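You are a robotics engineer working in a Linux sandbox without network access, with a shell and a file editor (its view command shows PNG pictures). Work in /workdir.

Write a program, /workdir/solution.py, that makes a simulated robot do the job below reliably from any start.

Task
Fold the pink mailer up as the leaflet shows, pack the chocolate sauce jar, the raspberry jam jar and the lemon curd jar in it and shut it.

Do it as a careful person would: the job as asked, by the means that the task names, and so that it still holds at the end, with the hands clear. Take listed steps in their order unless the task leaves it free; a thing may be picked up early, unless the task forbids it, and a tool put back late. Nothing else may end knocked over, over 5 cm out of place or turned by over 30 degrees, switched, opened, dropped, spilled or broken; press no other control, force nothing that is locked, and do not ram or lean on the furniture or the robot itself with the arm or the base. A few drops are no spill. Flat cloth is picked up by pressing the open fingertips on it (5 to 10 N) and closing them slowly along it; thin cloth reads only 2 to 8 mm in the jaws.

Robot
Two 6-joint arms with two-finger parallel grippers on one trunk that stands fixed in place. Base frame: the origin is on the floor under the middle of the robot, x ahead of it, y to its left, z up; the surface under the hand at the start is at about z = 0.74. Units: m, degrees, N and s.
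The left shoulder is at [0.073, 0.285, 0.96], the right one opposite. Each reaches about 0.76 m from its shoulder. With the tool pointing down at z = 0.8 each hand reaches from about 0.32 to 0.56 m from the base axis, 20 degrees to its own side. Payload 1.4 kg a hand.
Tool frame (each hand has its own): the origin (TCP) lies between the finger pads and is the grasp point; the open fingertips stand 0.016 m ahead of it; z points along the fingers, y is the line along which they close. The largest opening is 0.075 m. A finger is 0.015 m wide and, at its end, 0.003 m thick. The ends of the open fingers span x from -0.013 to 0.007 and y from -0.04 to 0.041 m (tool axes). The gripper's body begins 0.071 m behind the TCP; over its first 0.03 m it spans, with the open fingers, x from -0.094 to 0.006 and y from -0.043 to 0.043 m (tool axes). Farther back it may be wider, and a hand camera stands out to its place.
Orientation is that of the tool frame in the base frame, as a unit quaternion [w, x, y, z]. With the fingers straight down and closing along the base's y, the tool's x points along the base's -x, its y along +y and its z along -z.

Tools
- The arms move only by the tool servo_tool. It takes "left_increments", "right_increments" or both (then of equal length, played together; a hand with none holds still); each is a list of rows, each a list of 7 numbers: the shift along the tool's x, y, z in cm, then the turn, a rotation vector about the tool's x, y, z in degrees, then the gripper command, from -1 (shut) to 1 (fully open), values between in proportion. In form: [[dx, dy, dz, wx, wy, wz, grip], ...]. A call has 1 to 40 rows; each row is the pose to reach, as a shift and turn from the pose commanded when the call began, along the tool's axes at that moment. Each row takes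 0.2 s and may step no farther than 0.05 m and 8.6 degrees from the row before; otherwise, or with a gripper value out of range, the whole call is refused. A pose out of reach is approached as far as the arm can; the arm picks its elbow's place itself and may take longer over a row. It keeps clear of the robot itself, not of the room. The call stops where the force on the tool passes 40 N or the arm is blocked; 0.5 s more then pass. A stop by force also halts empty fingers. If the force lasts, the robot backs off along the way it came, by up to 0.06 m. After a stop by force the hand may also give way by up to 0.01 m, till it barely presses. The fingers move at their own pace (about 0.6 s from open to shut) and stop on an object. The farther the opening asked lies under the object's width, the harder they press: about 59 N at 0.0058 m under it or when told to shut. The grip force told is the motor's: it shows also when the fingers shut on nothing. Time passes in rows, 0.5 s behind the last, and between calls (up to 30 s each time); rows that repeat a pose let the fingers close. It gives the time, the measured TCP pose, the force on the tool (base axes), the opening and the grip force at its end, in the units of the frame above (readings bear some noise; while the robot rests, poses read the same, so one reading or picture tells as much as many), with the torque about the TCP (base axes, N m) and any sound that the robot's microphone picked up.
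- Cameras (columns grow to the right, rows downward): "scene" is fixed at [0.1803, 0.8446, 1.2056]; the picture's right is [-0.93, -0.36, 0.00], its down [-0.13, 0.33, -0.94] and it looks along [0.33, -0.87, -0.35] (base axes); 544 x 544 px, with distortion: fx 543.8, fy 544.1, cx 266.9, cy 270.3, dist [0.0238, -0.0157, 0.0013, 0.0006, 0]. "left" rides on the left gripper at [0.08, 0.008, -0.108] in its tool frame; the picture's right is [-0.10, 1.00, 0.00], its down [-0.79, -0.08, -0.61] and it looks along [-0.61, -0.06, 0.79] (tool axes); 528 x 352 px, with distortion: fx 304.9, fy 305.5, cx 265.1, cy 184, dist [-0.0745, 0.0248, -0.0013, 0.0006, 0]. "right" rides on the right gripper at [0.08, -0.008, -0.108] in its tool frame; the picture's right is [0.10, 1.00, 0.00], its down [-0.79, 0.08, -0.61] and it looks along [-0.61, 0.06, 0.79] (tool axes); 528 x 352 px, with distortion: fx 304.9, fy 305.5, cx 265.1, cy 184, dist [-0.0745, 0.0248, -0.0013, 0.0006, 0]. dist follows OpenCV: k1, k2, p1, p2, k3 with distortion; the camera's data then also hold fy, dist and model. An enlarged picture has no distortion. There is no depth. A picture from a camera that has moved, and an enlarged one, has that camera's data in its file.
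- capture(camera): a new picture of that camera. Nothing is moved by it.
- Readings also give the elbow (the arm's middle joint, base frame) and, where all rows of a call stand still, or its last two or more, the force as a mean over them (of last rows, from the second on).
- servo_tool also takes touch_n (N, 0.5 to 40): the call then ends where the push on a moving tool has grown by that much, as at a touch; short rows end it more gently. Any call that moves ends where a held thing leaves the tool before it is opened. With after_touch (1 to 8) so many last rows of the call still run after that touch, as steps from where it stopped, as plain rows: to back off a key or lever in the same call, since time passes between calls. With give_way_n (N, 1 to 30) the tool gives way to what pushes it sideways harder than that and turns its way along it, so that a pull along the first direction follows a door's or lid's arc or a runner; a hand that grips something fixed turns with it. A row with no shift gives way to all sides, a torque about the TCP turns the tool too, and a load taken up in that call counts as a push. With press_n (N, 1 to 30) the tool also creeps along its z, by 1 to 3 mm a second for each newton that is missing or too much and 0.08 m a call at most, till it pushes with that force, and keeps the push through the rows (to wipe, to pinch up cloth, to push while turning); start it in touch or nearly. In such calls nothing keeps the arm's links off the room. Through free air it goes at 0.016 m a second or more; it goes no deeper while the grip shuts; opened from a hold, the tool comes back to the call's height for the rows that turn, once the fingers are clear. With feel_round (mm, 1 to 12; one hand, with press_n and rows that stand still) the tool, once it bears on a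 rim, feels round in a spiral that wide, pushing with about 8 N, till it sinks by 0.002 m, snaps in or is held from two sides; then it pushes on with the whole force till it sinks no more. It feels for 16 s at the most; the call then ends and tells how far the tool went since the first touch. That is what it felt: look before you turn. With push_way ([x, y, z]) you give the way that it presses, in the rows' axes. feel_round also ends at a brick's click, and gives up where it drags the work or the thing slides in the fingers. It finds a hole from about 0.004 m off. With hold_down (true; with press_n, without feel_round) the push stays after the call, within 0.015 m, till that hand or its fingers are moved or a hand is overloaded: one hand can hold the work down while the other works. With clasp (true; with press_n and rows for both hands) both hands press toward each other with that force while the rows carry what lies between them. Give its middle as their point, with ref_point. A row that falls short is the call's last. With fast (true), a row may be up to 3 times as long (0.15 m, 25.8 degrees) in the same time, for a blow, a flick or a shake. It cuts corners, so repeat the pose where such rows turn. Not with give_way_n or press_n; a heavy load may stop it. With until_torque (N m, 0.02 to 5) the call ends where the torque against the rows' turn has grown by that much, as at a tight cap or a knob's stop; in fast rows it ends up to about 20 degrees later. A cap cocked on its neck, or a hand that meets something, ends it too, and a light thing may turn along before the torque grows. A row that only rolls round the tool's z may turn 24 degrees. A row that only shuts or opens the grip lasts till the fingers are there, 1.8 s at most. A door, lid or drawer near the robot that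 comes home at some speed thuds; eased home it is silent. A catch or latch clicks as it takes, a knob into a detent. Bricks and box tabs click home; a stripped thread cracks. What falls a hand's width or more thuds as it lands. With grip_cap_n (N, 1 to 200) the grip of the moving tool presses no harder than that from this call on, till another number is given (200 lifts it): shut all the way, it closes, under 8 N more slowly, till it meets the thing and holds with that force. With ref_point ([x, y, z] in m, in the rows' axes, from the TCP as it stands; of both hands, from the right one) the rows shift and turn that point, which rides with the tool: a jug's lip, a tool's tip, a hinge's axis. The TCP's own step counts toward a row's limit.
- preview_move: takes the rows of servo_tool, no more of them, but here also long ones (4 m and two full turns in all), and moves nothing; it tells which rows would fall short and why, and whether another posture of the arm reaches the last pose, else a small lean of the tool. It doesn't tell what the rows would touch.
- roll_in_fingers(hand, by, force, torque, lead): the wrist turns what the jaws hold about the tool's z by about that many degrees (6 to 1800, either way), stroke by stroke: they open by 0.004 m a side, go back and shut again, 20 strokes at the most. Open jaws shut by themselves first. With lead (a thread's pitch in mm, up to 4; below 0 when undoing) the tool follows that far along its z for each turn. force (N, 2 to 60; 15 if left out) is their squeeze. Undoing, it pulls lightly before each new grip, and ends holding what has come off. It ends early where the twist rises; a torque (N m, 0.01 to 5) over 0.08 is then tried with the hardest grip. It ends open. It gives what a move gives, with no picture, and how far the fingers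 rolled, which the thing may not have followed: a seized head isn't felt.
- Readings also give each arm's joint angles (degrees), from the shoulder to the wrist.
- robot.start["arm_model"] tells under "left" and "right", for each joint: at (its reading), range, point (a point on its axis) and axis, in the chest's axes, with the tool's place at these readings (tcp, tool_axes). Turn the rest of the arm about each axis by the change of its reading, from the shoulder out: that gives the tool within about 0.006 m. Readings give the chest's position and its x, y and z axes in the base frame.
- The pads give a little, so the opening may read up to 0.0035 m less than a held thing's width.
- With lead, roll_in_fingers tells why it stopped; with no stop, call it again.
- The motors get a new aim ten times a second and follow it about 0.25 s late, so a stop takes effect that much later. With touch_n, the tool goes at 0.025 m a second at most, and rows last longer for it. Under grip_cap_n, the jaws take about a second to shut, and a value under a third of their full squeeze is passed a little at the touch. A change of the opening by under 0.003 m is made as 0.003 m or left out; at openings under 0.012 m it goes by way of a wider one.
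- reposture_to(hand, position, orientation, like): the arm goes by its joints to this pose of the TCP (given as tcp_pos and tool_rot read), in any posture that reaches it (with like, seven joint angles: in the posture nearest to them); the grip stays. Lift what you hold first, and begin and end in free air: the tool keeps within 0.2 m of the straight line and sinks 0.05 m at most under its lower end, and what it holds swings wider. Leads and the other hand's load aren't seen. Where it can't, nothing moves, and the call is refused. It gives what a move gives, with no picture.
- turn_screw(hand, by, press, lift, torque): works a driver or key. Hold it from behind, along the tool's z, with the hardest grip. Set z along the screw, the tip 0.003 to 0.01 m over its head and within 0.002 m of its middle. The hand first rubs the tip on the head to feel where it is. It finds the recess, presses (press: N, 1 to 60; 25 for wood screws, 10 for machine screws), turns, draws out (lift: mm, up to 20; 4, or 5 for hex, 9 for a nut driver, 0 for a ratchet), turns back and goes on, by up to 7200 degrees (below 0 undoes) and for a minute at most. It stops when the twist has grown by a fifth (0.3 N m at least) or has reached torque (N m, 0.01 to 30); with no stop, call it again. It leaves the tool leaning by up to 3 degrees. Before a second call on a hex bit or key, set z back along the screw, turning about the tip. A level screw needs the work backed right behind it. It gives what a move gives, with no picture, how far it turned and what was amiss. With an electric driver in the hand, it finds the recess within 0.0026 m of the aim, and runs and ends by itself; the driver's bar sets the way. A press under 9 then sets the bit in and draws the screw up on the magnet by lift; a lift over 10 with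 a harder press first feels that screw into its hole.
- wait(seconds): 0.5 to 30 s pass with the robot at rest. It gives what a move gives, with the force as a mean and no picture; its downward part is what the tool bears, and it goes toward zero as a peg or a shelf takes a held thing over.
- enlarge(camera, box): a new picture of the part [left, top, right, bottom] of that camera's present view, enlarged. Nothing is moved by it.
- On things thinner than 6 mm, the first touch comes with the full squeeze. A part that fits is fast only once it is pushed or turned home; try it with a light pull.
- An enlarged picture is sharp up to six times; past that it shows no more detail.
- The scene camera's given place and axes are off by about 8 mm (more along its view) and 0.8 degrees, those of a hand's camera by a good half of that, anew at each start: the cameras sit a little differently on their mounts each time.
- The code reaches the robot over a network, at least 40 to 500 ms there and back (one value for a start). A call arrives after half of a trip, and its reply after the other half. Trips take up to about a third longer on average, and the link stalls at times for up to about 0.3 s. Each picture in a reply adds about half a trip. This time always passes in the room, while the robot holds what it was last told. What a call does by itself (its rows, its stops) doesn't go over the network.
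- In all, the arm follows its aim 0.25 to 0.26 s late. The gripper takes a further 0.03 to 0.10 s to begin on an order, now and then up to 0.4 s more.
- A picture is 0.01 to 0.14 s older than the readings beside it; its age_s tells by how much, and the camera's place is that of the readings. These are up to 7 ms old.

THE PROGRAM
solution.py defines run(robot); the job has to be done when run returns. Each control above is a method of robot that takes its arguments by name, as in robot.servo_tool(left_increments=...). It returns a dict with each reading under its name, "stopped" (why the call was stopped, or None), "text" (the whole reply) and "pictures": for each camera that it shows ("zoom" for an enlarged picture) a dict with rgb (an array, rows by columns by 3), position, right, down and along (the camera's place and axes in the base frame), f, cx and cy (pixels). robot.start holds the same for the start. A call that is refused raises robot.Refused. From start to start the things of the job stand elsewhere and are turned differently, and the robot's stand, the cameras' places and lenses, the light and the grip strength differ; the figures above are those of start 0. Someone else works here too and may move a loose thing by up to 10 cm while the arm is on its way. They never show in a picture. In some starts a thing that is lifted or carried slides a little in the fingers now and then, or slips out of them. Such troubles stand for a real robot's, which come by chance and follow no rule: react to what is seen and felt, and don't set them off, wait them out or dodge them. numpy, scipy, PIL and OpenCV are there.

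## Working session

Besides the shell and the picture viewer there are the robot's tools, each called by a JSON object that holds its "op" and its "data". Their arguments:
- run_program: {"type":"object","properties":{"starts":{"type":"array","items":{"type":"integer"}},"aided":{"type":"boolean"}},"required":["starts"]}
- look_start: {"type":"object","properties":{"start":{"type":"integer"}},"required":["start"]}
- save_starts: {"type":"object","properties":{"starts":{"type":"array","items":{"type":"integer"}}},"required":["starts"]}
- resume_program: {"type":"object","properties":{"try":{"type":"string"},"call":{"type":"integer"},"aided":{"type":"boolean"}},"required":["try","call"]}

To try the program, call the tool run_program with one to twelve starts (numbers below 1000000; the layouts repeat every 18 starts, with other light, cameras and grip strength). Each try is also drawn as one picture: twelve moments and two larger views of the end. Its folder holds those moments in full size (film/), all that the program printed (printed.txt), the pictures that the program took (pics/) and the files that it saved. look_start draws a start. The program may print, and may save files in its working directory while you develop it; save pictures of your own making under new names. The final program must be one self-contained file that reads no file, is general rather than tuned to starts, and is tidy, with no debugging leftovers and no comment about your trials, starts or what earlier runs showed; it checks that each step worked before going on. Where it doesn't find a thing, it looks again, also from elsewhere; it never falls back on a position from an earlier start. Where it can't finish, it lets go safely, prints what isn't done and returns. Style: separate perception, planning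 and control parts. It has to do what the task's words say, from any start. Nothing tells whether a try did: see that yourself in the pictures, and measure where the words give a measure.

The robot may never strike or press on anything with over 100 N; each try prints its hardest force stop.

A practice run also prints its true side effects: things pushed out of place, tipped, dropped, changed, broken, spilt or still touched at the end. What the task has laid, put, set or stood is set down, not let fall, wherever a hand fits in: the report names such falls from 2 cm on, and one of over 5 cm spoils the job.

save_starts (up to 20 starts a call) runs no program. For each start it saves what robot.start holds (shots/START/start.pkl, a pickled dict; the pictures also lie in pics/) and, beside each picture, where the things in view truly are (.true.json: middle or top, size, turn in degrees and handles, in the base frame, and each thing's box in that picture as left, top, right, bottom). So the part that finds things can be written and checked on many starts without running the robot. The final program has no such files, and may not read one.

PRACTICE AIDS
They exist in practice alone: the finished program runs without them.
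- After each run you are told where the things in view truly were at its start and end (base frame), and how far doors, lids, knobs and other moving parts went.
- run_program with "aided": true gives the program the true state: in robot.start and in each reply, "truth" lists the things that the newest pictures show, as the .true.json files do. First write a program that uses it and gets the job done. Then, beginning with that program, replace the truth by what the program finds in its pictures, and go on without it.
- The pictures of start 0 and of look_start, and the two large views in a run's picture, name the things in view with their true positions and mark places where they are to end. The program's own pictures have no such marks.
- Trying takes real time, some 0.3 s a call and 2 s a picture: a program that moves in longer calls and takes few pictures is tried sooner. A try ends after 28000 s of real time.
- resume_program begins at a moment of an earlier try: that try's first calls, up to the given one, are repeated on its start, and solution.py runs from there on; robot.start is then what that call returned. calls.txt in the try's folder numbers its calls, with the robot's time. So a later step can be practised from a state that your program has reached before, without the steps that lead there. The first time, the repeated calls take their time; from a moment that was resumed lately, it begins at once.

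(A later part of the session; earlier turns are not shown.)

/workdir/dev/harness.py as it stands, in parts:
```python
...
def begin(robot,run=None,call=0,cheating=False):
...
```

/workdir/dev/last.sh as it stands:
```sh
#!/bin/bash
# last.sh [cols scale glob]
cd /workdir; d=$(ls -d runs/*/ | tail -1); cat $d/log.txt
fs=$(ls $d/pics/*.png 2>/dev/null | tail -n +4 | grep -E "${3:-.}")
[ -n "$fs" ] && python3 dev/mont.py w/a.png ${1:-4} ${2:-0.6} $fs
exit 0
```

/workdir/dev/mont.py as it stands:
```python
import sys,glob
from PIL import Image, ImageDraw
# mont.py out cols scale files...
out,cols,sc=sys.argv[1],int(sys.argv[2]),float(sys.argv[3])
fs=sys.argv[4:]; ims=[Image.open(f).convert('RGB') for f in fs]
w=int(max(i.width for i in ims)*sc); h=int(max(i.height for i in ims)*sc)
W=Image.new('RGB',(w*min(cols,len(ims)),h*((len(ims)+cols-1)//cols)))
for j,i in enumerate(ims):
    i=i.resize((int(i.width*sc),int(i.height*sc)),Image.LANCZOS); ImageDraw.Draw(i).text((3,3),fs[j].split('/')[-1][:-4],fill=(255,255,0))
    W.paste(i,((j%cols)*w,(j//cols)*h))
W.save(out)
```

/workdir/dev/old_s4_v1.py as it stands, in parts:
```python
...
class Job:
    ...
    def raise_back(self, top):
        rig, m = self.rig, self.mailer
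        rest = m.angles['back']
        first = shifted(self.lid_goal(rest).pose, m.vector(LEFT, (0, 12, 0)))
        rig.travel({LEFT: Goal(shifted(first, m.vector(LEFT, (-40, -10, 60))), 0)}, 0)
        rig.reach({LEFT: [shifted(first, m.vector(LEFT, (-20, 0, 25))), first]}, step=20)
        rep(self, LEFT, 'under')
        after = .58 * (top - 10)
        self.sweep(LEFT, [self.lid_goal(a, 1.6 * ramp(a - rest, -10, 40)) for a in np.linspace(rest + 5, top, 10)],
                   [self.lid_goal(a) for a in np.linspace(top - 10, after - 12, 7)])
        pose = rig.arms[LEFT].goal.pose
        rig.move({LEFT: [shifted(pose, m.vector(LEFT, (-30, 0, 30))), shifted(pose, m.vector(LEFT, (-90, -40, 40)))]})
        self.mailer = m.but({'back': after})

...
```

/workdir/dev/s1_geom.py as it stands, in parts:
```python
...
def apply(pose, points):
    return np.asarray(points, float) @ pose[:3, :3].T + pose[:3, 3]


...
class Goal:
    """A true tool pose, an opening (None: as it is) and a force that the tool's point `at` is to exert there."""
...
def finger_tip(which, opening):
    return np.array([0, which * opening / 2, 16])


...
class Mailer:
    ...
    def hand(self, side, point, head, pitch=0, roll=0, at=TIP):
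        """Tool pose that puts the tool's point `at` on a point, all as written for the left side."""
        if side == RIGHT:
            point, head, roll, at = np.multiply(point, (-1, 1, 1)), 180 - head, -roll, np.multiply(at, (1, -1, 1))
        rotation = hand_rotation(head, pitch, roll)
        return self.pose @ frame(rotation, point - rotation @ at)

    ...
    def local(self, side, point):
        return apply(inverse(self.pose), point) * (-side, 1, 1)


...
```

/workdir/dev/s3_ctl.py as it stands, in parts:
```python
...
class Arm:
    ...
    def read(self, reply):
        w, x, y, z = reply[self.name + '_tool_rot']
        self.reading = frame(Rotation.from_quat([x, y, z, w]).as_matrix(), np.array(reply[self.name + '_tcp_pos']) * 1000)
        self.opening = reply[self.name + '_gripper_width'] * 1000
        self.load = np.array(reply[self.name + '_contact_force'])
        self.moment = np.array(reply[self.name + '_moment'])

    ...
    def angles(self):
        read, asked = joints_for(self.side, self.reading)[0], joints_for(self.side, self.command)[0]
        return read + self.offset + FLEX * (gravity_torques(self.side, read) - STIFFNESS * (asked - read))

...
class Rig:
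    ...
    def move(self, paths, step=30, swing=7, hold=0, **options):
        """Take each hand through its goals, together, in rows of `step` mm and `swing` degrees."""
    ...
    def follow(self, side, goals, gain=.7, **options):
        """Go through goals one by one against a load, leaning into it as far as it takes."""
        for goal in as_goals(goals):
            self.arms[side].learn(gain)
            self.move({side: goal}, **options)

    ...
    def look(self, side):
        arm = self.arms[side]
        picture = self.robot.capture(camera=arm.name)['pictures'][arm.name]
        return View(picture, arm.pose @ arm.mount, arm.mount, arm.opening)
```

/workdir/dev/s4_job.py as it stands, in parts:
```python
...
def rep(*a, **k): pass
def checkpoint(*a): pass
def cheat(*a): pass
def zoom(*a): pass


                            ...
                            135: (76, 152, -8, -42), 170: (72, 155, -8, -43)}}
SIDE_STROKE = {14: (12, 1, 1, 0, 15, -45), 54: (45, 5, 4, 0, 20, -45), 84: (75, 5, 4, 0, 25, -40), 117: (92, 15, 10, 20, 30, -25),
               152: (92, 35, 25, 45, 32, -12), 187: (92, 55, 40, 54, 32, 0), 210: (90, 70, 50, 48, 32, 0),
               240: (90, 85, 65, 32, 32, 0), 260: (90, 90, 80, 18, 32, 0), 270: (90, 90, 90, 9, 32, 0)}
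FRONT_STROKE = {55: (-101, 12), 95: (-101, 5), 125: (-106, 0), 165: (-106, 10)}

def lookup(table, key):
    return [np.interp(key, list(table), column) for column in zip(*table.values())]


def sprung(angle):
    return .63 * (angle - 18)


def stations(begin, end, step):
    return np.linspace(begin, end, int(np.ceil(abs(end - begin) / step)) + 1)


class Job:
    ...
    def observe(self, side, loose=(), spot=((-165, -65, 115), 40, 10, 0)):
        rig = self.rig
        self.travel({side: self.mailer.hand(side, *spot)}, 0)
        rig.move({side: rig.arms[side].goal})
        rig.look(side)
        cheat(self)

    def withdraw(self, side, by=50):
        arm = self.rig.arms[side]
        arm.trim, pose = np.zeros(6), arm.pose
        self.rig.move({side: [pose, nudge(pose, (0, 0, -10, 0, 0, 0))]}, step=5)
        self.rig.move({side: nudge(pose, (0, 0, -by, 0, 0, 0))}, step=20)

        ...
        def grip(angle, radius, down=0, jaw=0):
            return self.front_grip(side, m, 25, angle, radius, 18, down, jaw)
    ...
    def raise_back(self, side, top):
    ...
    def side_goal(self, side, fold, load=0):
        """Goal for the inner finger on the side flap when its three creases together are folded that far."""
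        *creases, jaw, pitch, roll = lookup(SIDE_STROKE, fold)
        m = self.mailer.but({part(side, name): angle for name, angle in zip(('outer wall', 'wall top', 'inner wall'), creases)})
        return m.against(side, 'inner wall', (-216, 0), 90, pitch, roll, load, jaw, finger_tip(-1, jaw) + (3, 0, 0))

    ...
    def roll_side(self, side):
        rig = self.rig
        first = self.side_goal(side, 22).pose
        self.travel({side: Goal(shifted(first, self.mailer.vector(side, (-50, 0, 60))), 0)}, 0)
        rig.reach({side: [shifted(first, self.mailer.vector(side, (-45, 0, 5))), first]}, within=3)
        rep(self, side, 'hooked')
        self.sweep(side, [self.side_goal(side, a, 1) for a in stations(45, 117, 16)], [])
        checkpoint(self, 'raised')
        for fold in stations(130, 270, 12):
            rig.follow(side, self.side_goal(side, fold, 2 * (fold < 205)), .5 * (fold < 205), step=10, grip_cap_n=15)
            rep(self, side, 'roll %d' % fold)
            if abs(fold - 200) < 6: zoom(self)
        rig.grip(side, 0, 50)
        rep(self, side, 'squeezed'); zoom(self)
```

{"op": "resume_program", "data": {"try": "045_start9", "call": 358, "aided": true}}

```text
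start 9: the program ran to its end; ended at 699 s after 51 calls; force stops 0; side effects: mailer front is still touched; picture: runs/046_start9/film.png
truly, at the start (base frame, m): pink mailer middle [0.32, 0.003, 0.741], turned -96.0 degrees; chocolate sauce jar middle [0.465, -0.246, 0.759], turned 82.0 degrees; pink mailer inside top [0.324, 0.003, 0.743], turned -96.0 degrees; raspberry jam jar middle [0.472, 0.331, 0.759], turned -133.0 degrees; lemon curd jar middle [0.571, -0.195, 0.759], turned -107.0 degrees; pink mailer left outer wall middle [0.333, 0.137, 0.741], turned to -0.0 degrees (shut 90.0, open 0.0); pink mailer left wall top middle [0.337, 0.172, 0.741], turned to 0.0 degrees (shut 90.0, open 0.0); pink mailer left front ear middle [0.246, 0.136, 0.741], turned to -0.0 degrees (shut 90.0, open 0.0); pink mailer left inner wall middle [0.341, 0.206, 0.741], turned to 0.0 degrees (shut 90.0, open 0.0); pink mailer left back ear middle [0.419, 0.119, 0.741], turned to 0.0 degrees (shut 90.0, open 0.0); pink mailer front wall middle [0.232, 0.012, 0.741], turned to 0.0 degrees (shut 90.0, open 0.0); pink mailer back wall middle [0.407, -0.006, 0.741], turned to -0.0 degrees (shut 90.0, open 0.0); pink mailer left lid wing middle [0.505, 0.1, 0.741], turned to 0.0 degrees (shut 90.0, open 0.0); pink mailer right inner wall middle [0.299, -0.2, 0.741], turned to 0.0 degrees (shut 90.0, open 0.0); pink mailer lid middle [0.493, -0.015, 0.741], turned to -0.0 degrees (shut 90.0, open 0.0); pink mailer right wall top middle [0.302, -0.166, 0.741], turned to 0.0 degrees (shut 90.0, open 0.0)
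truly, at the end (base frame, m): pink mailer middle [0.361, -0.004, 0.741], turned -91.0 degrees; chocolate sauce jar middle [0.485, -0.338, 0.759], turned 82.0 degrees; pink mailer inside top [0.365, -0.004, 0.743], turned -91.0 degrees; raspberry jam jar middle [0.472, 0.331, 0.759], turned -133.0 degrees; pink mailer left front ear middle [0.332, 0.096, 0.771], turned to 91.7 degrees (shut 90.0, open 0.0); pink mailer front wall middle [0.304, -0.003, 0.773], turned to 90.6 degrees (shut 90.0, open 0.0); pink mailer left outer wall middle [0.363, 0.122, 0.764], turned to 44.2 degrees (shut 90.0, open 0.0); pink mailer right inner wall middle [0.357, -0.177, 0.814], turned to 1.4 degrees (shut 90.0, open 0.0); pink mailer left wall top middle [0.364, 0.147, 0.788], turned to 1.3 degrees (shut 90.0, open 0.0); pink mailer right wall top middle [0.357, -0.154, 0.789], turned to 1.3 degrees (shut 90.0, open 0.0); pink mailer left back ear middle [0.409, 0.094, 0.779], turned to 92.3 degrees (shut 90.0, open 0.0); pink mailer left inner wall middle [0.365, 0.171, 0.813], turned to 1.3 degrees (shut 90.0, open 0.0); pink mailer right front ear middle [0.327, -0.103, 0.771], turned to 90.2 degrees (shut 90.0, open 0.0); pink mailer right outer wall middle [0.358, -0.129, 0.764], turned to 45.0 degrees (shut 90.0, open 0.0); pink mailer back wall middle [0.43, -0.005, 0.77], turned to 65.0 degrees (shut 90.0, open 0.0); pink mailer right back ear middle [0.405, -0.103, 0.779], turned to 93.3 degrees (shut 90.0, open 0.0)
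truly, parts that move: pink mailer left outer wall turns from 90 (shut) to 0 (open) degrees: -0 at the start, -0.1 to 90.4 on the way, 44.2 at the end; pink mailer left wall top turns from 90 (shut) to 0 (open) degrees: 0 at the start, -0.6 to 11.4 on the way, 1.3 at the end; pink mailer left front ear turns from 90 (shut) to 0 (open) degrees: -0 at the start, -8.7 to 170.2 on the way, 91.7 at the end; pink mailer left inner wall turns from 90 (shut) to 0 (open) degrees: 0 at the start, 0 to 10.5 on the way, 1.3 at the end; pink mailer left back ear turns from 90 (shut) to 0 (open) degrees: 0 at the start, -10.7 to 172 on the way, 92.3 at the end; pink mailer front wall turns from 90 (shut) to 0 (open) degrees: 0 at the start, 0 to 90.7 on the way, 90.6 at the end; pink mailer back wall turns from 90 (shut) to 0 (open) degrees: -0 at the start, -0 to 81.3 on the way, 65 at the end; pink mailer left lid wing turns from 90 (shut) to 0 (open) degrees: 0 at the start, 0 to 0 on the way, -0 at the end
```

```bash
cd /workdir; dev/last.sh 4 0.6
```

```text
#361 took front r [-63 -67  34] miss [1 1 0] w2/56 F [1 0 0] (368 -8 -92) lfe:92 lbe:92 front:74 back:61 lid:5 rbe:93 rfe:90
#364 lifted r [-62 -57  81] miss [ 1  0 -1] w2/56 F [ 0  0 -1] (364 -9 -93 tilt24) lfe:92 lbe:92 front:65 back:62 lid:5 rbe:93 rfe:90
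#368 under l [-220    5    7] miss [ 1 -2  1] w0/42 F [-1 -1  0] (362 -18 -93 tilt21) low:3 lfe:92 lbe:92 front:69 back:62 lid:5 rbe:93 rfe:90
#369 lowered r [-70 -62  36] miss [8 5 0] w2/56 F [-5  0  6] (364 -17 -93) low:9 lwt:9 lfe:92 liw:8 lbe:92 front:90 back:63 lid:5 rbe:93 rfe:90
#370 sweep l [-200    3   57] miss [-6  0 -4] w0/42 F [-1  2  0] (364 -17 -93) low:22 lwt:11 lfe:92 liw:10 lbe:92 front:90 back:63 lid:5 rbe:93 rfe:90
#372 sweep l [-167   -1   95] miss [-2  4  0] w0/42 F [-1  1 -1] (364 -16 -93) low:48 lwt:9 lfe:92 liw:8 lbe:92 front:90 back:63 lid:5 rbe:93 rfe:90
#374 sweep l [-122    0  112] miss [-1  3  1] w4/0 F [-1  1 -1] (364 -16 -93) low:75 lwt:7 lfe:92 liw:6 lbe:92 front:90 back:63 lid:5 rbe:93 rfe:90
#376 sweep l [-94   2 110] miss [ 1  0 -2] w20/0 F [-2 -1  0] (364 -15 -93) low:90 lwt:10 lfe:92 liw:8 lbe:92 front:90 back:63 lid:5 rbe:93 rfe:90
#377 sweep l [-94   3 109] miss [ 1 -1 -1] w20/0 F [-2 -1  1] (364 -15 -93) low:90 lwt:10 lfe:92 liw:9 lbe:92 front:90 back:63 lid:5 rbe:93 rfe:90
#378 left l [-188    2   79] miss [0 1 0] w0/43 F [ 0 -1  1] (364 -15 -93) low:45 lfe:92 lbe:92 front:90 back:63 lid:5 rbe:93 rfe:90
== CK 385 left up t=658.9 (365 -14 -93) low:45 lfe:92 lbe:92 front:81 back:63 lid:5 rbe:93 rfe:90
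   believed [369.5 -13.6 -93. ] front:81 back:63 lid:5 lfe:92 lbe:92 low:45 rfe:90 rbe:93
#388 took front l [-63 -62  36] miss [ 2  0 -1] w2/56 F [ 1  1 -1] (370 -13 -92) low:44 lfe:92 lbe:92 front:81 back:64 lid:5 rbe:93 rfe:90
#391 lifted l [-62 -59  80] miss [1 2 0] w2/56 F [ 0  0 -1] (362 -15 -92 tilt23) low:44 lfe:92 lbe:92 front:66 back:64 lid:5 rbe:93 rfe:90
#395 under r [-220    6    9] miss [ 1 -3 -1] w0/42 F [-1  1  0] (359 -2 -92 tilt19) low:44 lfe:92 lbe:92 front:71 back:64 lid:5 rbe:93 row:4 rfe:90
#396 lowered l [-72 -66  36] miss [10  9 -1] w2/56 F [-4 -1  9] (360 -3 -92) low:44 lfe:92 lbe:92 front:91 back:65 riw:8 lid:5 rwt:8 rbe:93 row:8 rfe:90
#397 sweep r [-200   -1   59] miss [-6  4 -6] w0/41 F [-2 -1  0] (360 -3 -92) low:44 lfe:92 lbe:92 front:91 back:65 riw:10 lid:5 rwt:12 rbe:93 row:22 rfe:90
#399 sweep r [-167   -3   92] miss [-2  6  2] w0/42 F [-1  0  0] (360 -4 -92) low:44 lfe:92 lbe:92 front:91 back:65 riw:8 lid:5 rwt:9 rbe:93 row:47 rfe:90
#401 sweep r [-123    2  112] miss [0 0 1] w4/0 F [-2  1 -1] (360 -3 -91) low:44 lfe:92 lbe:92 front:91 back:65 riw:6 lid:5 rwt:7 rbe:93 row:74 rfe:90
#403 sweep r [-92   4 111] miss [-1 -1 -3] w20/0 F [-1 -1  1] (360 -4 -91) low:44 lfe:92 lbe:92 front:91 back:65 riw:9 lid:5 rwt:10 rbe:93 row:90 rfe:90
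#404 sweep r [-93   4 110] miss [ 0 -2 -2] w20/0 F [-2 -2  2] (361 -4 -91) low:44 lfe:92 lbe:92 front:91 back:65 riw:9 lid:5 rwt:11 rbe:93 row:90 rfe:90
#405 left r [-188    2   79] miss [1 0 0] w0/43 F [ 1 -2  2] (361 -4 -91) low:44 lfe:92 lbe:92 front:91 back:65 lid:5 rbe:93 row:45 rfe:90
== CK 409 right up t=698.2 (361 -4 -91) low:44 lfe:92 lbe:92 front:91 back:65 lid:5 rbe:93 row:45 rfe:90
   believed [365.5  -3.6 -91. ] front:91 back:65 lid:5 lfe:92 lbe:92 low:44 rfe:90 rbe:93 row:45
FAILED ion.py", line 8, in run
    job.raise_back(RIGHT,97); job.observe(RIGHT); checkpoint(job,'restored')
    ~~~~~~~~~~~~~~^^^^^^^^^^
  File "/workdir/dev/s4_job.py", line 274, in raise_back
    rest, after = m.angles['back'], sprung(top) if rest < 50 or top > 120 else 80
                                                   ^^^^
UnboundLocalError: cannot access local variable 'rest' where it is not associated with a value
```

View /workdir/w/a.png

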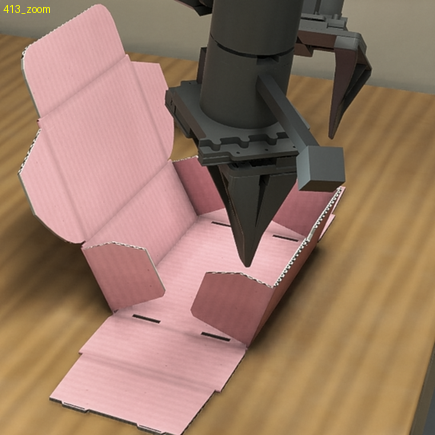

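```bash
cd /workdir; python3 - <<'E'
s=open('dev/s4_job.py').read()
s=s.replace("rest, after = m.angles['back'], sprung(top) if rest < 50 or top > 120 else 80","rest = m.angles['back']\n        after = sprung(top) if rest < 50 or top > 120 else 80")
open('dev/s4_job.py','w').write(s)
E
cat > solution.py <<'E'
import sys; sys.path.insert(0,'/workdir/dev')
from harness import *
@guarded
def run(robot):
    job=begin(robot,'046_start9',409,True); cheat(job); rig=job.rig
    job.raise_back(RIGHT,97); job.observe(RIGHT); checkpoint(job,'restored')
    job.roll_side(RIGHT); checkpoint(job,'side rolled')
    rig.grip(RIGHT,40); rep(job,RIGHT,'open'); job.withdraw(RIGHT,80); rig.look(RIGHT); zoom(job); checkpoint(job,'right side')
E
```

```text
(no output)
```

{"op": "resume_program", "data": {"try": "046_start9", "call": 409, "aided": true}}

```text
start 9: the program ran to its end; ended at 757 s after 38 calls; force stops 1, the hardest at 40 N; side effects: mailer front is still touched; mailer right inner is still touched; picture: runs/047_start9/film.png
truly, at the start (base frame, m): pink mailer middle [0.32, 0.003, 0.741], turned -96.0 degrees; chocolate sauce jar middle [0.465, -0.246, 0.759], turned 82.0 degrees; pink mailer inside top [0.324, 0.003, 0.743], turned -96.0 degrees; raspberry jam jar middle [0.472, 0.331, 0.759], turned -133.0 degrees; lemon curd jar middle [0.571, -0.195, 0.759], turned -107.0 degrees; pink mailer left outer wall middle [0.333, 0.137, 0.741], turned to -0.0 degrees (shut 90.0, open 0.0); pink mailer left wall top middle [0.337, 0.172, 0.741], turned to 0.0 degrees (shut 90.0, open 0.0); pink mailer left front ear middle [0.246, 0.136, 0.741], turned to -0.0 degrees (shut 90.0, open 0.0); pink mailer left inner wall middle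 [0.341, 0.206, 0.741], turned to 0.0 degrees (shut 90.0, open 0.0); pink mailer left back ear middle [0.419, 0.119, 0.741], turned to 0.0 degrees (shut 90.0, open 0.0); pink mailer front wall middle [0.232, 0.012, 0.741], turned to 0.0 degrees (shut 90.0, open 0.0); pink mailer back wall middle [0.407, -0.006, 0.741], turned to -0.0 degrees (shut 90.0, open 0.0); pink mailer left lid wing middle [0.505, 0.1, 0.741], turned to 0.0 degrees (shut 90.0, open 0.0); pink mailer right inner wall middle [0.299, -0.2, 0.741], turned to 0.0 degrees (shut 90.0, open 0.0); pink mailer lid middle [0.493, -0.015, 0.741], turned to -0.0 degrees (shut 90.0, open 0.0); pink mailer right wall top middle [0.302, -0.166, 0.741], turned to 0.0 degrees (shut 90.0, open 0.0)
truly, at the end (base frame, m): pink mailer middle [0.381, -0.002, 0.742], turned -88.0 degrees; chocolate sauce jar middle [0.485, -0.338, 0.759], turned 82.0 degrees; pink mailer inside top [0.385, -0.002, 0.743], turned -88.0 degrees; raspberry jam jar middle [0.472, 0.331, 0.759], turned -133.0 degrees; lemon curd jar middle [0.555, -0.311, 0.759], turned -107.0 degrees; pink mailer right wall top middle [0.385, -0.11, 0.805], turned to 75.9 degrees (shut 90.0, open 0.0); pink mailer right inner wall middle [0.384, -0.076, 0.811], turned to 12.3 degrees (shut 90.0, open 0.0); pink mailer left front ear middle [0.344, 0.095, 0.773], turned to 91.7 degrees (shut 90.0, open 0.0); pink mailer right outer wall middle [0.385, -0.109, 0.773], turned to 83.6 degrees (shut 90.0, open 0.0); pink mailer right back ear middle [0.42, -0.101, 0.775], turned to 90.8 degrees (shut 90.0, open 0.0); pink mailer right front ear middle [0.352, -0.103, 0.773], turned to 90.7 degrees (shut 90.0, open 0.0); pink mailer front wall middle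 [0.323, -0.005, 0.773], turned to 87.1 degrees (shut 90.0, open 0.0); pink mailer right lid wing middle [0.451, -0.115, 0.859], turned to -0.2 degrees (shut 90.0, open 0.0); pink mailer left outer wall middle [0.376, 0.123, 0.764], turned to 44.1 degrees (shut 90.0, open 0.0); pink mailer left back ear middle [0.413, 0.098, 0.775], turned to 92.2 degrees (shut 90.0, open 0.0); pink mailer left wall top middle [0.375, 0.148, 0.788], turned to 1.2 degrees (shut 90.0, open 0.0)
truly, parts that move: pink mailer left outer wall turns from 90 (shut) to 0 (open) degrees: -0 at the start, -0 to 90.4 on the way, 44.1 at the end; pink mailer left wall top turns from 90 (shut) to 0 (open) degrees: 0 at the start, -0.4 to 11.4 on the way, 1.2 at the end; pink mailer left front ear turns from 90 (shut) to 0 (open) degrees: -0 at the start, -0 to 91.9 on the way, 91.7 at the end; pink mailer left inner wall turns from 90 (shut) to 0 (open) degrees: 0 at the start, 0 to 10.5 on the way, 1.2 at the end; pink mailer left back ear turns from 90 (shut) to 0 (open) degrees: 0 at the start, 0 to 92.5 on the way, 92.2 at the end; pink mailer front wall turns from 90 (shut) to 0 (open) degrees: 0 at the start, 0 to 90.7 on the way, 87.1 at the end; pink mailer back wall turns from 90 (shut) to 0 (open) degrees: -0 at the start, -0 to 92.4 on the way, 83 at the end; pink mailer left lid wing turns from 90 (shut) to 0 (open) degrees: 0 at the start, 0 to 0 on the way, -0 at the end
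```

```bash
cd /workdir; dev/last.sh 4 0.6
```

```text
#414 under r [-65 160 136] miss [ 3 13 16] w0/43 F [1 0 0] (361 -4 -91) low:44 lfe:92 lbe:92 front:90 back:65 lid:5 rbe:93 row:45 rfe:90
#415 sweep r [-65 125 160] miss [ 3 14 13] w0/43 F [1 3 1] (361 -4 -91) low:44 lfe:92 lbe:92 front:90 back:67 lid:5 rbe:93 row:45 rfe:90
#417 sweep r [-63  41 191] miss [  1 -14  -2] w0/43 F [-1  5  0] (361 -4 -91) low:44 lfe:92 lbe:92 front:90 back:92 lid:5 rbe:93 row:45 rfe:90 tuck:-3
#418 sweep r [-63  40 190] miss [  1 -13  -2] w0/43 F [-1  2 -1] (361 -5 -91) low:44 lfe:92 lbe:92 front:90 back:92 lid:6 rbe:93 row:45 rfe:90 tuck:-5
#419 sprung r [-63 150 168] miss [ 1  1 -1] w0/43 F [-1 -7 -1] (360 -5 -91) low:44 lfe:92 lbe:92 front:90 back:83 lid:6 rbe:93 row:45 rfe:90
== CK 423 restored t=721.9 (361 -5 -91) low:44 lfe:92 lbe:92 front:90 back:83 lid:6 rbe:93 row:45 rfe:90
   believed [365.5  -4.6 -91. ] front:90 back:83 lid:6 lfe:92 lbe:92 low:44 rfe:90 rbe:93 row:45
#425 hooked r [-216    3   24] miss [0 0 2] w0/43 F [ 0 -1 -1] (361 -5 -91) low:44 lfe:92 lbe:92 front:90 back:83 lid:6 rbe:93 row:45 rfe:90
#426 sweep r [-190    3   76] miss [-4  0 -6] w0/43 F [-1  0  1] (361 -5 -91) low:44 lfe:92 lbe:92 front:90 back:83 lid:6 rbe:93 row:45 rfe:90
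#428 sweep r [-149    3  106] miss [0 0 0] w0/44 F [ 0  2 -1] (361 -5 -91) low:44 lfe:92 lbe:92 front:90 back:83 lid:6 rbe:93 row:68 rfe:90
#430 sweep r [-109    3  111] miss [ 1 -1  0] w11/0 F [-1  0 -1] (361 -5 -91) low:44 lfe:92 lbe:92 front:90 back:83 riw:3 lid:6 rwt:4 rbe:93 row:90 rfe:90
#432 sweep r [-95   3 108] miss [3 0 0] w20/0 F [-2 -1  2] (361 -5 -91) low:44 lfe:92 lbe:92 front:90 back:83 riw:13 lid:6 rwt:16 rbe:93 row:90 rfe:90
== CK 432 raised t=737.1 (361 -5 -91) low:44 lfe:92 lbe:92 front:90 back:83 riw:13 lid:6 rwt:16 rbe:93 row:90 rfe:90
   believed [365.5  -4.6 -91. ] front:90 back:83 lid:6 lfe:92 lbe:92 low:44 rfe:90 rbe:93 row:45
#433 roll 130 r [-88   3 103] miss [ 1  0 -1] w29/0 F [-1  1  1] (361 -5 -91) low:44 lfe:92 lbe:92 front:90 back:83 riw:13 lid:6 rwt:27 rbe:93 row:90 rfe:90
#434 roll 141 r [-82   3  97] miss [-2 -1 -1] w38/0 F [-2 -1  2] (361 -5 -91) low:44 lfe:92 lbe:92 front:90 back:83 riw:14 lid:6 rwt:40 rbe:93 row:90 rfe:90
#435 roll 153 r [-78   3  90] miss [-4 -1 -1] w46/0 F [0 1 2] (361 -5 -91) low:44 lfe:92 lbe:92 front:90 back:83 riw:13 lid:6 rwt:51 rbe:93 row:90 rfe:90
#436 roll 165 r [-76   4  83] miss [-3 -1 -1] w49/0 F [-1 -1  2] (361 -5 -91) low:44 lfe:92 lbe:92 front:90 back:83 riw:12 lid:6 rwt:61 rbe:93 row:90 rfe:90
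#437 roll 176 r [-77   3  74] miss [-2 -1  0] w52/0 F [0 1 1] (361 -5 -91) low:44 lfe:92 lbe:92 front:90 back:83 riw:12 lid:6 rwt:75 rbe:93 row:88 rfe:90
#438 roll 188 r [-82   3  69] miss [ 3 -1 -3] w55/0 F [-1  0  4] (361 -5 -91) low:44 lfe:92 lbe:92 front:90 back:83 riw:11 lid:6 rwt:86 rbe:93 row:85 rfe:90
#439 roll 200 r [-84   4  67] miss [  4  -1 -10] w51/2 F [ 0 -2  9] (361 -5 -91) low:44 lfe:92 lbe:92 front:90 back:83 riw:12 lid:6 rwt:86 rbe:95 row:87 rfe:90
#441 roll 211 r [-82   6  66] miss [  0  -3 -19] w48/1 F [-1 -4 14] (363 -5 -91) low:44 lfe:92 lbe:92 front:90 back:83 riw:9 lid:6 rwt:86 rbe:98 row:90 rfe:90
#442 roll 223 r [-85  10  66] miss [  0  -7 -26] w43/2 F [-1 -6 19] (366 -5 -90) low:44 lfe:92 lbe:92 front:89 back:83 riw:10 lid:6 rwt:86 rbe:98 row:90 rfe:92
#443 roll 235 r [-89  10  66] miss [  1  -7 -33] w36/3 F [-2 -9 24] (366 -5 -90) low:44 lfe:92 lbe:92 front:89 back:83 riw:12 lid:6 rwt:86 rbe:97 row:90 rfe:93
#444 roll 246 r [-90  21  66] miss [ -1 -19 -39] w29/3 F [ -3 -10  25] (374 -4 -89) low:44 lfe:92 lbe:92 front:88 back:83 riw:12 lid:6 rwt:86 rbe:98 row:91 rfe:97
#445 roll 258 r [-94  22  66] miss [ -2 -19 -42] w21/7 F [ -3 -11  26] (375 -4 -89) low:44 lfe:92 lbe:92 front:88 back:83 riw:14 lid:6 rwt:87 rbe:98 row:91 rfe:100
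#446 roll 270 r [-96  22  65] miss [ -3 -19 -42] w17/10 F [ -4 -13  29] (375 -4 -89) low:44 lfe:92 lbe:92 front:88 back:83 riw:16 lid:6 rwt:87 rbe:97 row:91 rfe:101
#447 STOP stopped in row 1 (right hand): the force on the tool passed its limit at 40 N (the readings are from after the stop); the commanded pose is now the measured one
FAILED /workdir/dev/s3_ctl.py", line 80, in move
    rows = rows[self.play(rows[:40], options):]
                ~~~~~~~~~^^^^^^^^^^^^^^^^^^^^
  File "/workdir/dev/s3_ctl.py", line 109, in play
    raise Trouble(stopped or 'a pose was out of reach')
s3_ctl.Trouble: stopped in row 1 (right hand): the force on the tool passed its limit at 40 N (the readings are from after the stop); the commanded pose is now the measured one
```

View /workdir/w/a.png

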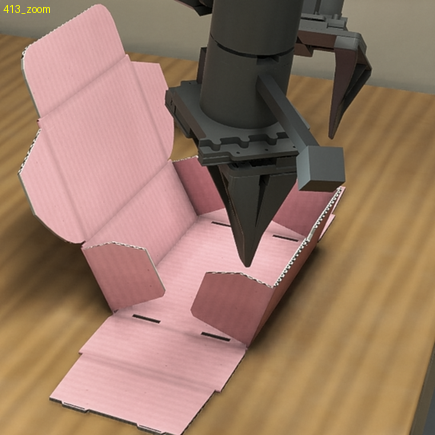

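```bash
cd /workdir; ls runs/047_start9/pics | tail -5; ls runs/047_start9/pics | wc -l; cat > dev/last.sh <<'E'
#!/bin/bash
# last.sh [cols scale regex]
cd /workdir; d=$(ls -d runs/*/ | tail -1); cat $d/log.txt
fs=$(ls $d/pics/*.png 2>/dev/null | grep -v '/000_' | grep -E "${3:-.}")
[ -n "$fs" ] && python3 dev/mont.py w/a.png ${1:-4} ${2:-0.6} $fs
exit 0
E
dev/last.sh 3 0.8 >/dev/null
```

```text
469_right.png
484_right.json
484_right.png
501_zoom.json
501_zoom.png
6
```

View /workdir/w/a.png

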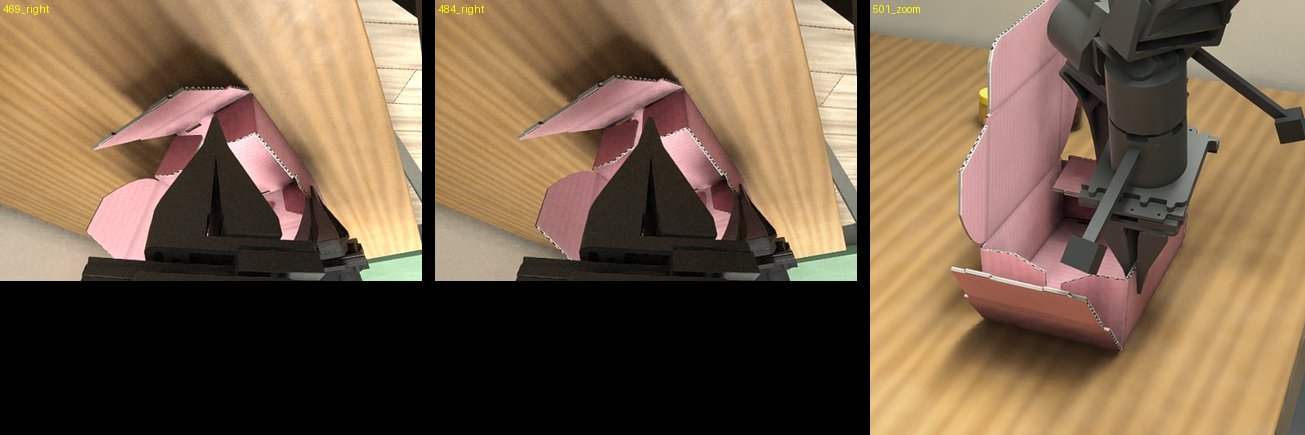

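```bash
cd /workdir; python3 - <<'E'
s=open('dev/s4_job.py').read()
a=s.index("SIDE_STROKE ="); b=s.index("FRONT_STROKE =")
s=s[:a]+"""SIDE_STROKE = {14: (12, 1, 1, 0, 15, -45), 54: (45, 5, 4, 0, 20, -45), 84: (75, 5, 4, 0, 25, -40), 117: (91, 16, 12, 20, 30, -25),
               152: (91, 50, 12, 55, 32, -12), 187: (91, 84, 13, 72, 32, 0), 202: (90, 85, 27, 66, 32, 0), 215: (90, 85, 40, 50, 32, 0),
               240: (90, 85, 65, 31, 32, 0), 260: (90, 86, 84, 16, 32, 0), 270: (90, 90, 90, 9, 32, 0)}
"""+s[b:]
s=s.replace("""        checkpoint(self, 'raised')
        for fold""","""        self.roll_over(side)

    def roll_over(self, side):
        rig = self.rig
        for fold""")
s=s.replace("""            rep(self, side, 'roll %d' % fold)
""","""            rep(self, side, 'roll %d' % fold, finger_tip(-1, rig.arms[side].opening))
""")
s=s.replace("if abs(fold - 200) < 6: zoom(self)","if abs(fold - 223) < 6: zoom(self)")
s=s.replace("rig.grip(side, 0, 50)","rig.grip(side, 0, 35)")
open('dev/s4_job.py','w').write(s)
E
cat > solution.py <<'E'
import sys; sys.path.insert(0,'/workdir/dev')
from harness import *
@guarded
def run(robot):
    job=begin(robot,'047_start9',432,True); cheat(job); rig=job.rig
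    job.roll_over(RIGHT); checkpoint(job,'side rolled')
    rig.grip(RIGHT,40); rep(job,RIGHT,'open'); job.withdraw(RIGHT,80); rig.look(RIGHT); zoom(job); checkpoint(job,'right side')
E
```

```text
(no output)
```

{"op": "resume_program", "data": {"try": "047_start9", "call": 432, "aided": true}}

```text
start 9: the program ran to its end; ended at 759 s after 21 calls; force stops 0; side effects: mailer front is still touched; picture: runs/048_start9/film.png
truly, at the start (base frame, m): pink mailer middle [0.32, 0.003, 0.741], turned -96.0 degrees; chocolate sauce jar middle [0.465, -0.246, 0.759], turned 82.0 degrees; pink mailer inside top [0.324, 0.003, 0.743], turned -96.0 degrees; raspberry jam jar middle [0.472, 0.331, 0.759], turned -133.0 degrees; lemon curd jar middle [0.571, -0.195, 0.759], turned -107.0 degrees; pink mailer left outer wall middle [0.333, 0.137, 0.741], turned to -0.0 degrees (shut 90.0, open 0.0); pink mailer left wall top middle [0.337, 0.172, 0.741], turned to 0.0 degrees (shut 90.0, open 0.0); pink mailer left front ear middle [0.246, 0.136, 0.741], turned to -0.0 degrees (shut 90.0, open 0.0); pink mailer left inner wall middle [0.341, 0.206, 0.741], turned to 0.0 degrees (shut 90.0, open 0.0); pink mailer left back ear middle [0.419, 0.119, 0.741], turned to 0.0 degrees (shut 90.0, open 0.0); pink mailer front wall middle [0.232, 0.012, 0.741], turned to 0.0 degrees (shut 90.0, open 0.0); pink mailer back wall middle [0.407, -0.006, 0.741], turned to -0.0 degrees (shut 90.0, open 0.0); pink mailer left lid wing middle [0.505, 0.1, 0.741], turned to 0.0 degrees (shut 90.0, open 0.0); pink mailer right inner wall middle [0.299, -0.2, 0.741], turned to 0.0 degrees (shut 90.0, open 0.0); pink mailer lid middle [0.493, -0.015,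 0.741], turned to -0.0 degrees (shut 90.0, open 0.0); pink mailer right wall top middle [0.302, -0.166, 0.741], turned to 0.0 degrees (shut 90.0, open 0.0)
truly, at the end (base frame, m): pink mailer middle [0.361, -0.005, 0.741], turned -91.0 degrees; chocolate sauce jar middle [0.485, -0.338, 0.759], turned 82.0 degrees; pink mailer inside top [0.365, -0.006, 0.743], turned -91.0 degrees; raspberry jam jar middle [0.472, 0.331, 0.759], turned -133.0 degrees; lemon curd jar middle [0.555, -0.311, 0.759], turned -107.0 degrees; pink mailer left front ear middle [0.332, 0.094, 0.772], turned to 91.7 degrees (shut 90.0, open 0.0); pink mailer right inner wall middle [0.358, -0.121, 0.816], turned to 42.0 degrees (shut 90.0, open 0.0); pink mailer front wall middle [0.305, -0.004, 0.773], turned to 90.2 degrees (shut 90.0, open 0.0); pink mailer right front ear middle [0.327, -0.105, 0.772], turned to 89.4 degrees (shut 90.0, open 0.0); pink mailer right wall top middle [0.358, -0.147, 0.794], turned to 50.9 degrees (shut 90.0, open 0.0); pink mailer left outer wall middle [0.364, 0.121, 0.764], turned to 44.0 degrees (shut 90.0, open 0.0); pink mailer right outer wall middle [0.358, -0.128, 0.766], turned to 51.7 degrees (shut 90.0, open 0.0); pink mailer left back ear middle [0.399, 0.093, 0.775], turned to 92.2 degrees (shut 90.0, open 0.0); pink mailer left wall top middle [0.365, 0.146, 0.788], turned to 1.2 degrees (shut 90.0, open 0.0); pink mailer right back ear middle [0.395, -0.107, 0.775], turned to 88.1 degrees (shut 90.0, open 0.0); pink mailer right lid wing middle [0.426, -0.122, 0.859], turned to -0.2 degrees (shut 90.0, open 0.0)
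truly, parts that move: pink mailer left outer wall turns from 90 (shut) to 0 (open) degrees: -0 at the start, -0 to 44.2 on the way, 44 at the end; pink mailer left wall top turns from 90 (shut) to 0 (open) degrees: 0 at the start, 0 to 1.3 on the way, 1.2 at the end; pink mailer left front ear turns from 90 (shut) to 0 (open) degrees: -0 at the start, -0 to 91.7 on the way, 91.7 at the end; pink mailer left inner wall turns from 90 (shut) to 0 (open) degrees: 0 at the start, 0 to 1.3 on the way, 1.2 at the end; pink mailer left back ear turns from 90 (shut) to 0 (open) degrees: 0 at the start, 0 to 92.3 on the way, 92.2 at the end; pink mailer front wall turns from 90 (shut) to 0 (open) degrees: 0 at the start, 0 to 90.6 on the way, 90.2 at the end; pink mailer back wall turns from 90 (shut) to 0 (open) degrees: -0 at the start, -0 to 92.4 on the way, 83.8 at the end; pink mailer left lid wing turns from 90 (shut) to 0 (open) degrees: 0 at the start, 0 to 0 on the way, -0 at the end
```

```bash
cd /workdir; dev/last.sh 4 0.7
```

```text
#433 roll 130 r [-74   3 108] miss [ 0  0 -2] w33/0 F [-2  0  2] (361 -5 -91) low:44 lfe:92 lbe:92 front:90 back:83 riw:14 lid:6 rwt:28 rbe:93 row:90 rfe:90
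#434 roll 141 r [-62   3 101] miss [-3  0 -1] w45/0 F [-1  0  2] (361 -5 -91) low:44 lfe:92 lbe:92 front:90 back:83 riw:14 lid:6 rwt:42 rbe:93 row:90 rfe:90
#435 roll 153 r [-55   3  93] miss [-5 -1 -2] w56/0 F [-1  0  2] (361 -5 -91) low:44 lfe:92 lbe:92 front:90 back:83 riw:13 lid:6 rwt:53 rbe:93 row:90 rfe:90
#436 roll 165 r [-52   3  83] miss [-3 -1 -1] w62/0 F [0 0 2] (361 -5 -91) low:44 lfe:92 lbe:92 front:90 back:83 riw:12 lid:6 rwt:65 rbe:93 row:90 rfe:90
#437 roll 176 r [-55   4  70] miss [ 2 -1  2] w67/0 F [0 0 2] (361 -5 -91) low:44 lfe:92 lbe:92 front:90 back:83 riw:11 lid:6 rwt:84 rbe:93 row:85 rfe:90
#438 roll 188 r [-53   3  65] miss [ 0  0 -2] w72/0 F [0 0 2] (361 -5 -91) low:44 lfe:92 lbe:92 front:90 back:83 riw:16 lid:6 rwt:84 rbe:95 row:86 rfe:90
#439 roll 200 r [-55   4  55] miss [ 0 -1  0] w68/0 F [0 0 3] (361 -5 -91) low:44 lfe:92 lbe:92 front:90 back:83 riw:36 lid:6 rwt:76 rbe:96 row:87 rfe:90
#440 roll 211 r [-54   3  49] miss [-4  0 -2] w55/0 F [1 0 4] (361 -5 -91) low:44 lfe:92 lbe:92 front:90 back:84 riw:34 lid:6 rwt:83 rbe:94 row:89 rfe:90
#441 roll 223 r [-63   5  42] miss [-1 -2 -3] w44/2 F [ 1 -1  2] (361 -5 -91) low:44 lfe:92 lbe:92 front:90 back:84 riw:39 lid:6 rwt:88 rbe:93 row:90 rfe:90
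#443 roll 235 r [-75   6  37] miss [ 4 -4 -4] w33/1 F [-1  0  3] (361 -5 -91) low:44 lfe:92 lbe:92 front:90 back:84 riw:54 lid:6 rwt:90 rbe:93 row:90 rfe:91
#444 roll 246 r [-83   7  32] miss [ 5 -5 -5] w25/1 F [-2 -2  5] (361 -5 -91) low:44 lfe:92 lbe:92 front:90 back:84 riw:66 lid:6 rwt:91 rbe:93 row:90 rfe:91
#445 roll 258 r [-87   8  32] miss [ 2 -5 -7] w21/9 F [ 1 -2  7] (361 -5 -91) low:44 lfe:92 lbe:92 front:90 back:84 riw:72 lid:6 rwt:90 rbe:93 row:90 rfe:91
#446 roll 270 r [-88   8  32] miss [-2 -5 -9] w20/10 F [-1 -2  8] (361 -5 -91) low:44 lfe:92 lbe:92 front:90 back:84 riw:76 lid:6 rwt:87 rbe:93 row:90 rfe:91
#447 squeezed r [-97   7  32] miss [-3 -5 -9] w17/31 F [-4 -5  9] (361 -5 -91) low:44 lfe:92 lbe:92 front:90 back:84 riw:85 lid:6 rwt:81 rbe:93 row:90 rfe:93
== CK 448 side rolled t=753.4 (361 -5 -91) low:44 lfe:92 lbe:92 front:90 back:84 riw:85 lid:6 rwt:81 rbe:93 row:90 rfe:94
   believed [365.5  -4.6 -91. ] front:90 back:83 lid:6 lfe:92 lbe:92 low:44 rfe:90 rbe:93 row:90 rwt:16 riw:13
#449 open r [-98   8  28] miss [-2 -5 -5] w41/0 F [1 0 1] (361 -5 -91) low:44 lfe:92 lbe:92 front:90 back:84 riw:73 lid:6 rwt:81 rbe:89 row:88 rfe:89
== CK 453 right side t=757.9 (361 -5 -91) low:44 lfe:92 lbe:92 front:90 back:84 riw:42 lid:6 rwt:51 rbe:88 row:52 rfe:89
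   believed [365.5  -4.6 -91. ] front:90 back:83 lid:6 lfe:92 lbe:92 low:44 rfe:90 rbe:93 row:90 rwt:16 riw:13
```

View /workdir/w/a.png

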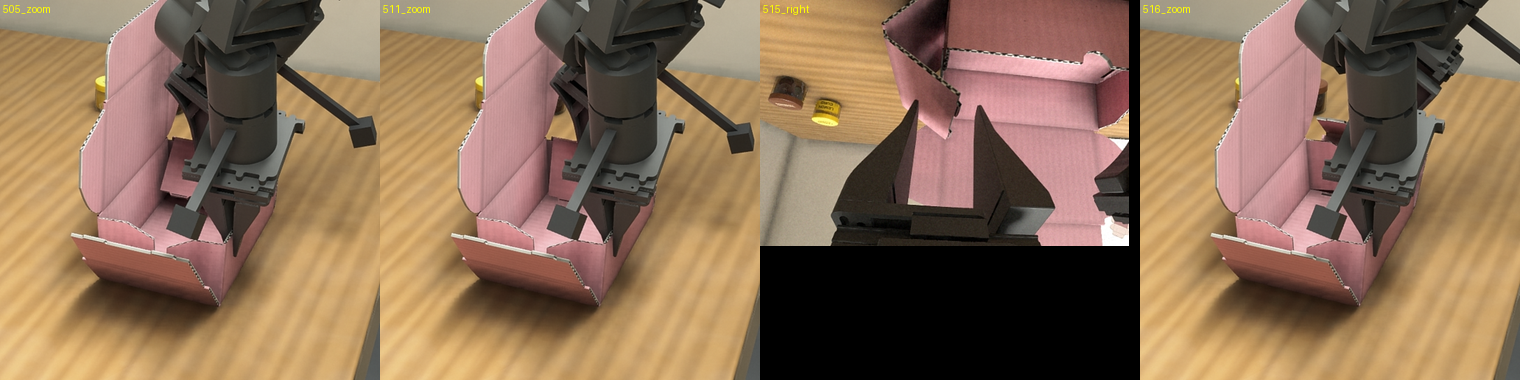

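```bash
cd /workdir; python3 - <<'E'
s=open('dev/s4_job.py').read()
a=s.index("SIDE_STROKE ="); b=s.index("FRONT_STROKE =")
s=s[:a]+"""SIDE_STROKE = {14: (12, 1, 1, 216, 0, 15, -45), 54: (45, 5, 4, 216, 0, 20, -45), 84: (75, 5, 4, 216, 0, 25, -40),
               117: (91, 16, 12, 216, 20, 30, -25), 152: (91, 50, 12, 216, 55, 32, -12), 187: (91, 84, 13, 216, 72, 32, 0),
               202: (90, 85, 27, 216, 66, 32, 0), 215: (90, 87, 38, 221, 56, 32, 0), 240: (90, 88, 62, 230, 41, 32, 0),
               250: (90, 88, 72, 229, 30, 32, 0)}
"""+s[b:]
s=s.replace("*creases, jaw, pitch, roll = lookup(SIDE_STROKE, fold)","*creases, x, jaw, pitch, roll = lookup(SIDE_STROKE, fold)").replace("'inner wall', (-216, 0), 90, pitch","'inner wall', (-x, 0), 90, pitch")
a=s.index("    def roll_over(self")
s=s[:a]+'''    def roll_over(self, side):
        rig, arm = self.rig, self.rig.arms[side]
        for fold in stations(130, 250, 12):
            rig.follow(side, self.side_goal(side, fold, 2 * (fold < 205)), .5, step=10, grip_cap_n=15)
            if fold > 185: rep(self, side, 'roll %d' % fold, finger_tip(-1, rig.arms[side].opening))
        checkpoint(self, 'rolled')
        self.seat(side)

    def seat(self, side):
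        rig, arm, m = self.rig, self.rig.arms[side], self.mailer

        def clamp(jaw, z, roll=0, down=0):
            return Goal(m.hand(side, (-100 + max(0, jaw - 10) / 2, 0, z), 90, 32, roll, (3, 0, 16)), jaw, -down * UP)
        z = m.local(side, apply(arm.pose, (3, 0, 16)))[2]
        for jaw, squeeze in ((20, 15), (8, 15), (0, 25), (0, 40)):
            rig.move({side: clamp(jaw, z + 1)}, grip_cap_n=squeeze, hold=3)
            rep(self, side, 'squeeze %d' % squeeze, finger_tip(-1, arm.opening))
        checkpoint(self, 'squeezed')
        rig.move({side: clamp(0, z, 6, 8)}, hold=2)
        rep(self, side, 'pushed', finger_tip(-1, arm.opening))
        rig.move({side: clamp(0, z)}, hold=2)
'''
open('dev/s4_job.py','w').write(s)
E
```

```text
(no output)
```

{"op": "resume_program", "data": {"try": "047_start9", "call": 432, "aided": true}}

```text
start 9: the program ran to its end; ended at 765 s after 22 calls; force stops 0; side effects: mailer front is still touched; picture: runs/049_start9/film.png
truly, at the start (base frame, m): pink mailer middle [0.32, 0.003, 0.741], turned -96.0 degrees; chocolate sauce jar middle [0.465, -0.246, 0.759], turned 82.0 degrees; pink mailer inside top [0.324, 0.003, 0.743], turned -96.0 degrees; raspberry jam jar middle [0.472, 0.331, 0.759], turned -133.0 degrees; lemon curd jar middle [0.571, -0.195, 0.759], turned -107.0 degrees; pink mailer left outer wall middle [0.333, 0.137, 0.741], turned to -0.0 degrees (shut 90.0, open 0.0); pink mailer left wall top middle [0.337, 0.172, 0.741], turned to 0.0 degrees (shut 90.0, open 0.0); pink mailer left front ear middle [0.246, 0.136, 0.741], turned to -0.0 degrees (shut 90.0, open 0.0); pink mailer left inner wall middle [0.341, 0.206, 0.741], turned to 0.0 degrees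 (shut 90.0, open 0.0); pink mailer left back ear middle [0.419, 0.119, 0.741], turned to 0.0 degrees (shut 90.0, open 0.0); pink mailer front wall middle [0.232, 0.012, 0.741], turned to 0.0 degrees (shut 90.0, open 0.0); pink mailer back wall middle [0.407, -0.006, 0.741], turned to -0.0 degrees (shut 90.0, open 0.0); pink mailer left lid wing middle [0.505, 0.1, 0.741], turned to 0.0 degrees (shut 90.0, open 0.0); pink mailer right inner wall middle [0.299, -0.2, 0.741], turned to 0.0 degrees (shut 90.0, open 0.0); pink mailer lid middle [0.493, -0.015, 0.741], turned to -0.0 degrees (shut 90.0, open 0.0); pink mailer right wall top middle [0.302, -0.166, 0.741], turned to 0.0 degrees (shut 90.0, open 0.0)
truly, at the end (base frame, m): pink mailer middle [0.361, -0.005, 0.742], turned -91.0 degrees; chocolate sauce jar middle [0.485, -0.338, 0.759], turned 82.0 degrees; pink mailer inside top [0.365, -0.005, 0.743], turned -91.0 degrees; raspberry jam jar middle [0.472, 0.331, 0.759], turned -133.0 degrees; lemon curd jar middle [0.555, -0.311, 0.759], turned -107.0 degrees; pink mailer left front ear middle [0.332, 0.094, 0.772], turned to 91.7 degrees (shut 90.0, open 0.0); pink mailer right wall top middle [0.359, -0.105, 0.805], turned to 75.8 degrees (shut 90.0, open 0.0); pink mailer right front ear middle [0.328, -0.105, 0.772], turned to 89.5 degrees (shut 90.0, open 0.0); pink mailer right inner wall middle [0.359, -0.102, 0.775], turned to 103.3 degrees (shut 90.0, open 0.0); pink mailer right outer wall middle [0.359, -0.109, 0.773], turned to 89.7 degrees (shut 90.0, open 0.0); pink mailer front wall middle [0.305, -0.004, 0.773], turned to 90.1 degrees (shut 90.0, open 0.0); pink mailer left outer wall middle [0.364, 0.121, 0.764], turned to 44.1 degrees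 (shut 90.0, open 0.0); pink mailer right back ear middle [0.395, -0.106, 0.775], turned to 89.7 degrees (shut 90.0, open 0.0); pink mailer left back ear middle [0.399, 0.093, 0.775], turned to 92.2 degrees (shut 90.0, open 0.0); pink mailer left wall top middle [0.364, 0.146, 0.788], turned to 1.2 degrees (shut 90.0, open 0.0); pink mailer right lid wing middle [0.425, -0.122, 0.859], turned to -0.2 degrees (shut 90.0, open 0.0)
truly, parts that move: pink mailer left outer wall turns from 90 (shut) to 0 (open) degrees: -0 at the start, -0 to 44.1 on the way, 44.1 at the end; pink mailer left wall top turns from 90 (shut) to 0 (open) degrees: 0 at the start, 0 to 1.2 on the way, 1.2 at the end; pink mailer left front ear turns from 90 (shut) to 0 (open) degrees: -0 at the start, -0 to 91.7 on the way, 91.7 at the end; pink mailer left inner wall turns from 90 (shut) to 0 (open) degrees: 0 at the start, 0 to 0 on the way, 0 at the end; pink mailer left back ear turns from 90 (shut) to 0 (open) degrees: 0 at the start, 0 to 92.3 on the way, 92.2 at the end; pink mailer front wall turns from 90 (shut) to 0 (open) degrees: 0 at the start, 0 to 90.3 on the way, 90.1 at the end; pink mailer back wall turns from 90 (shut) to 0 (open) degrees: -0 at the start, -0 to 85.9 on the way, 84.3 at the end; pink mailer left lid wing turns from 90 (shut) to 0 (open) degrees: 0 at the start, 0 to 0 on the way, 0 at the end
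```

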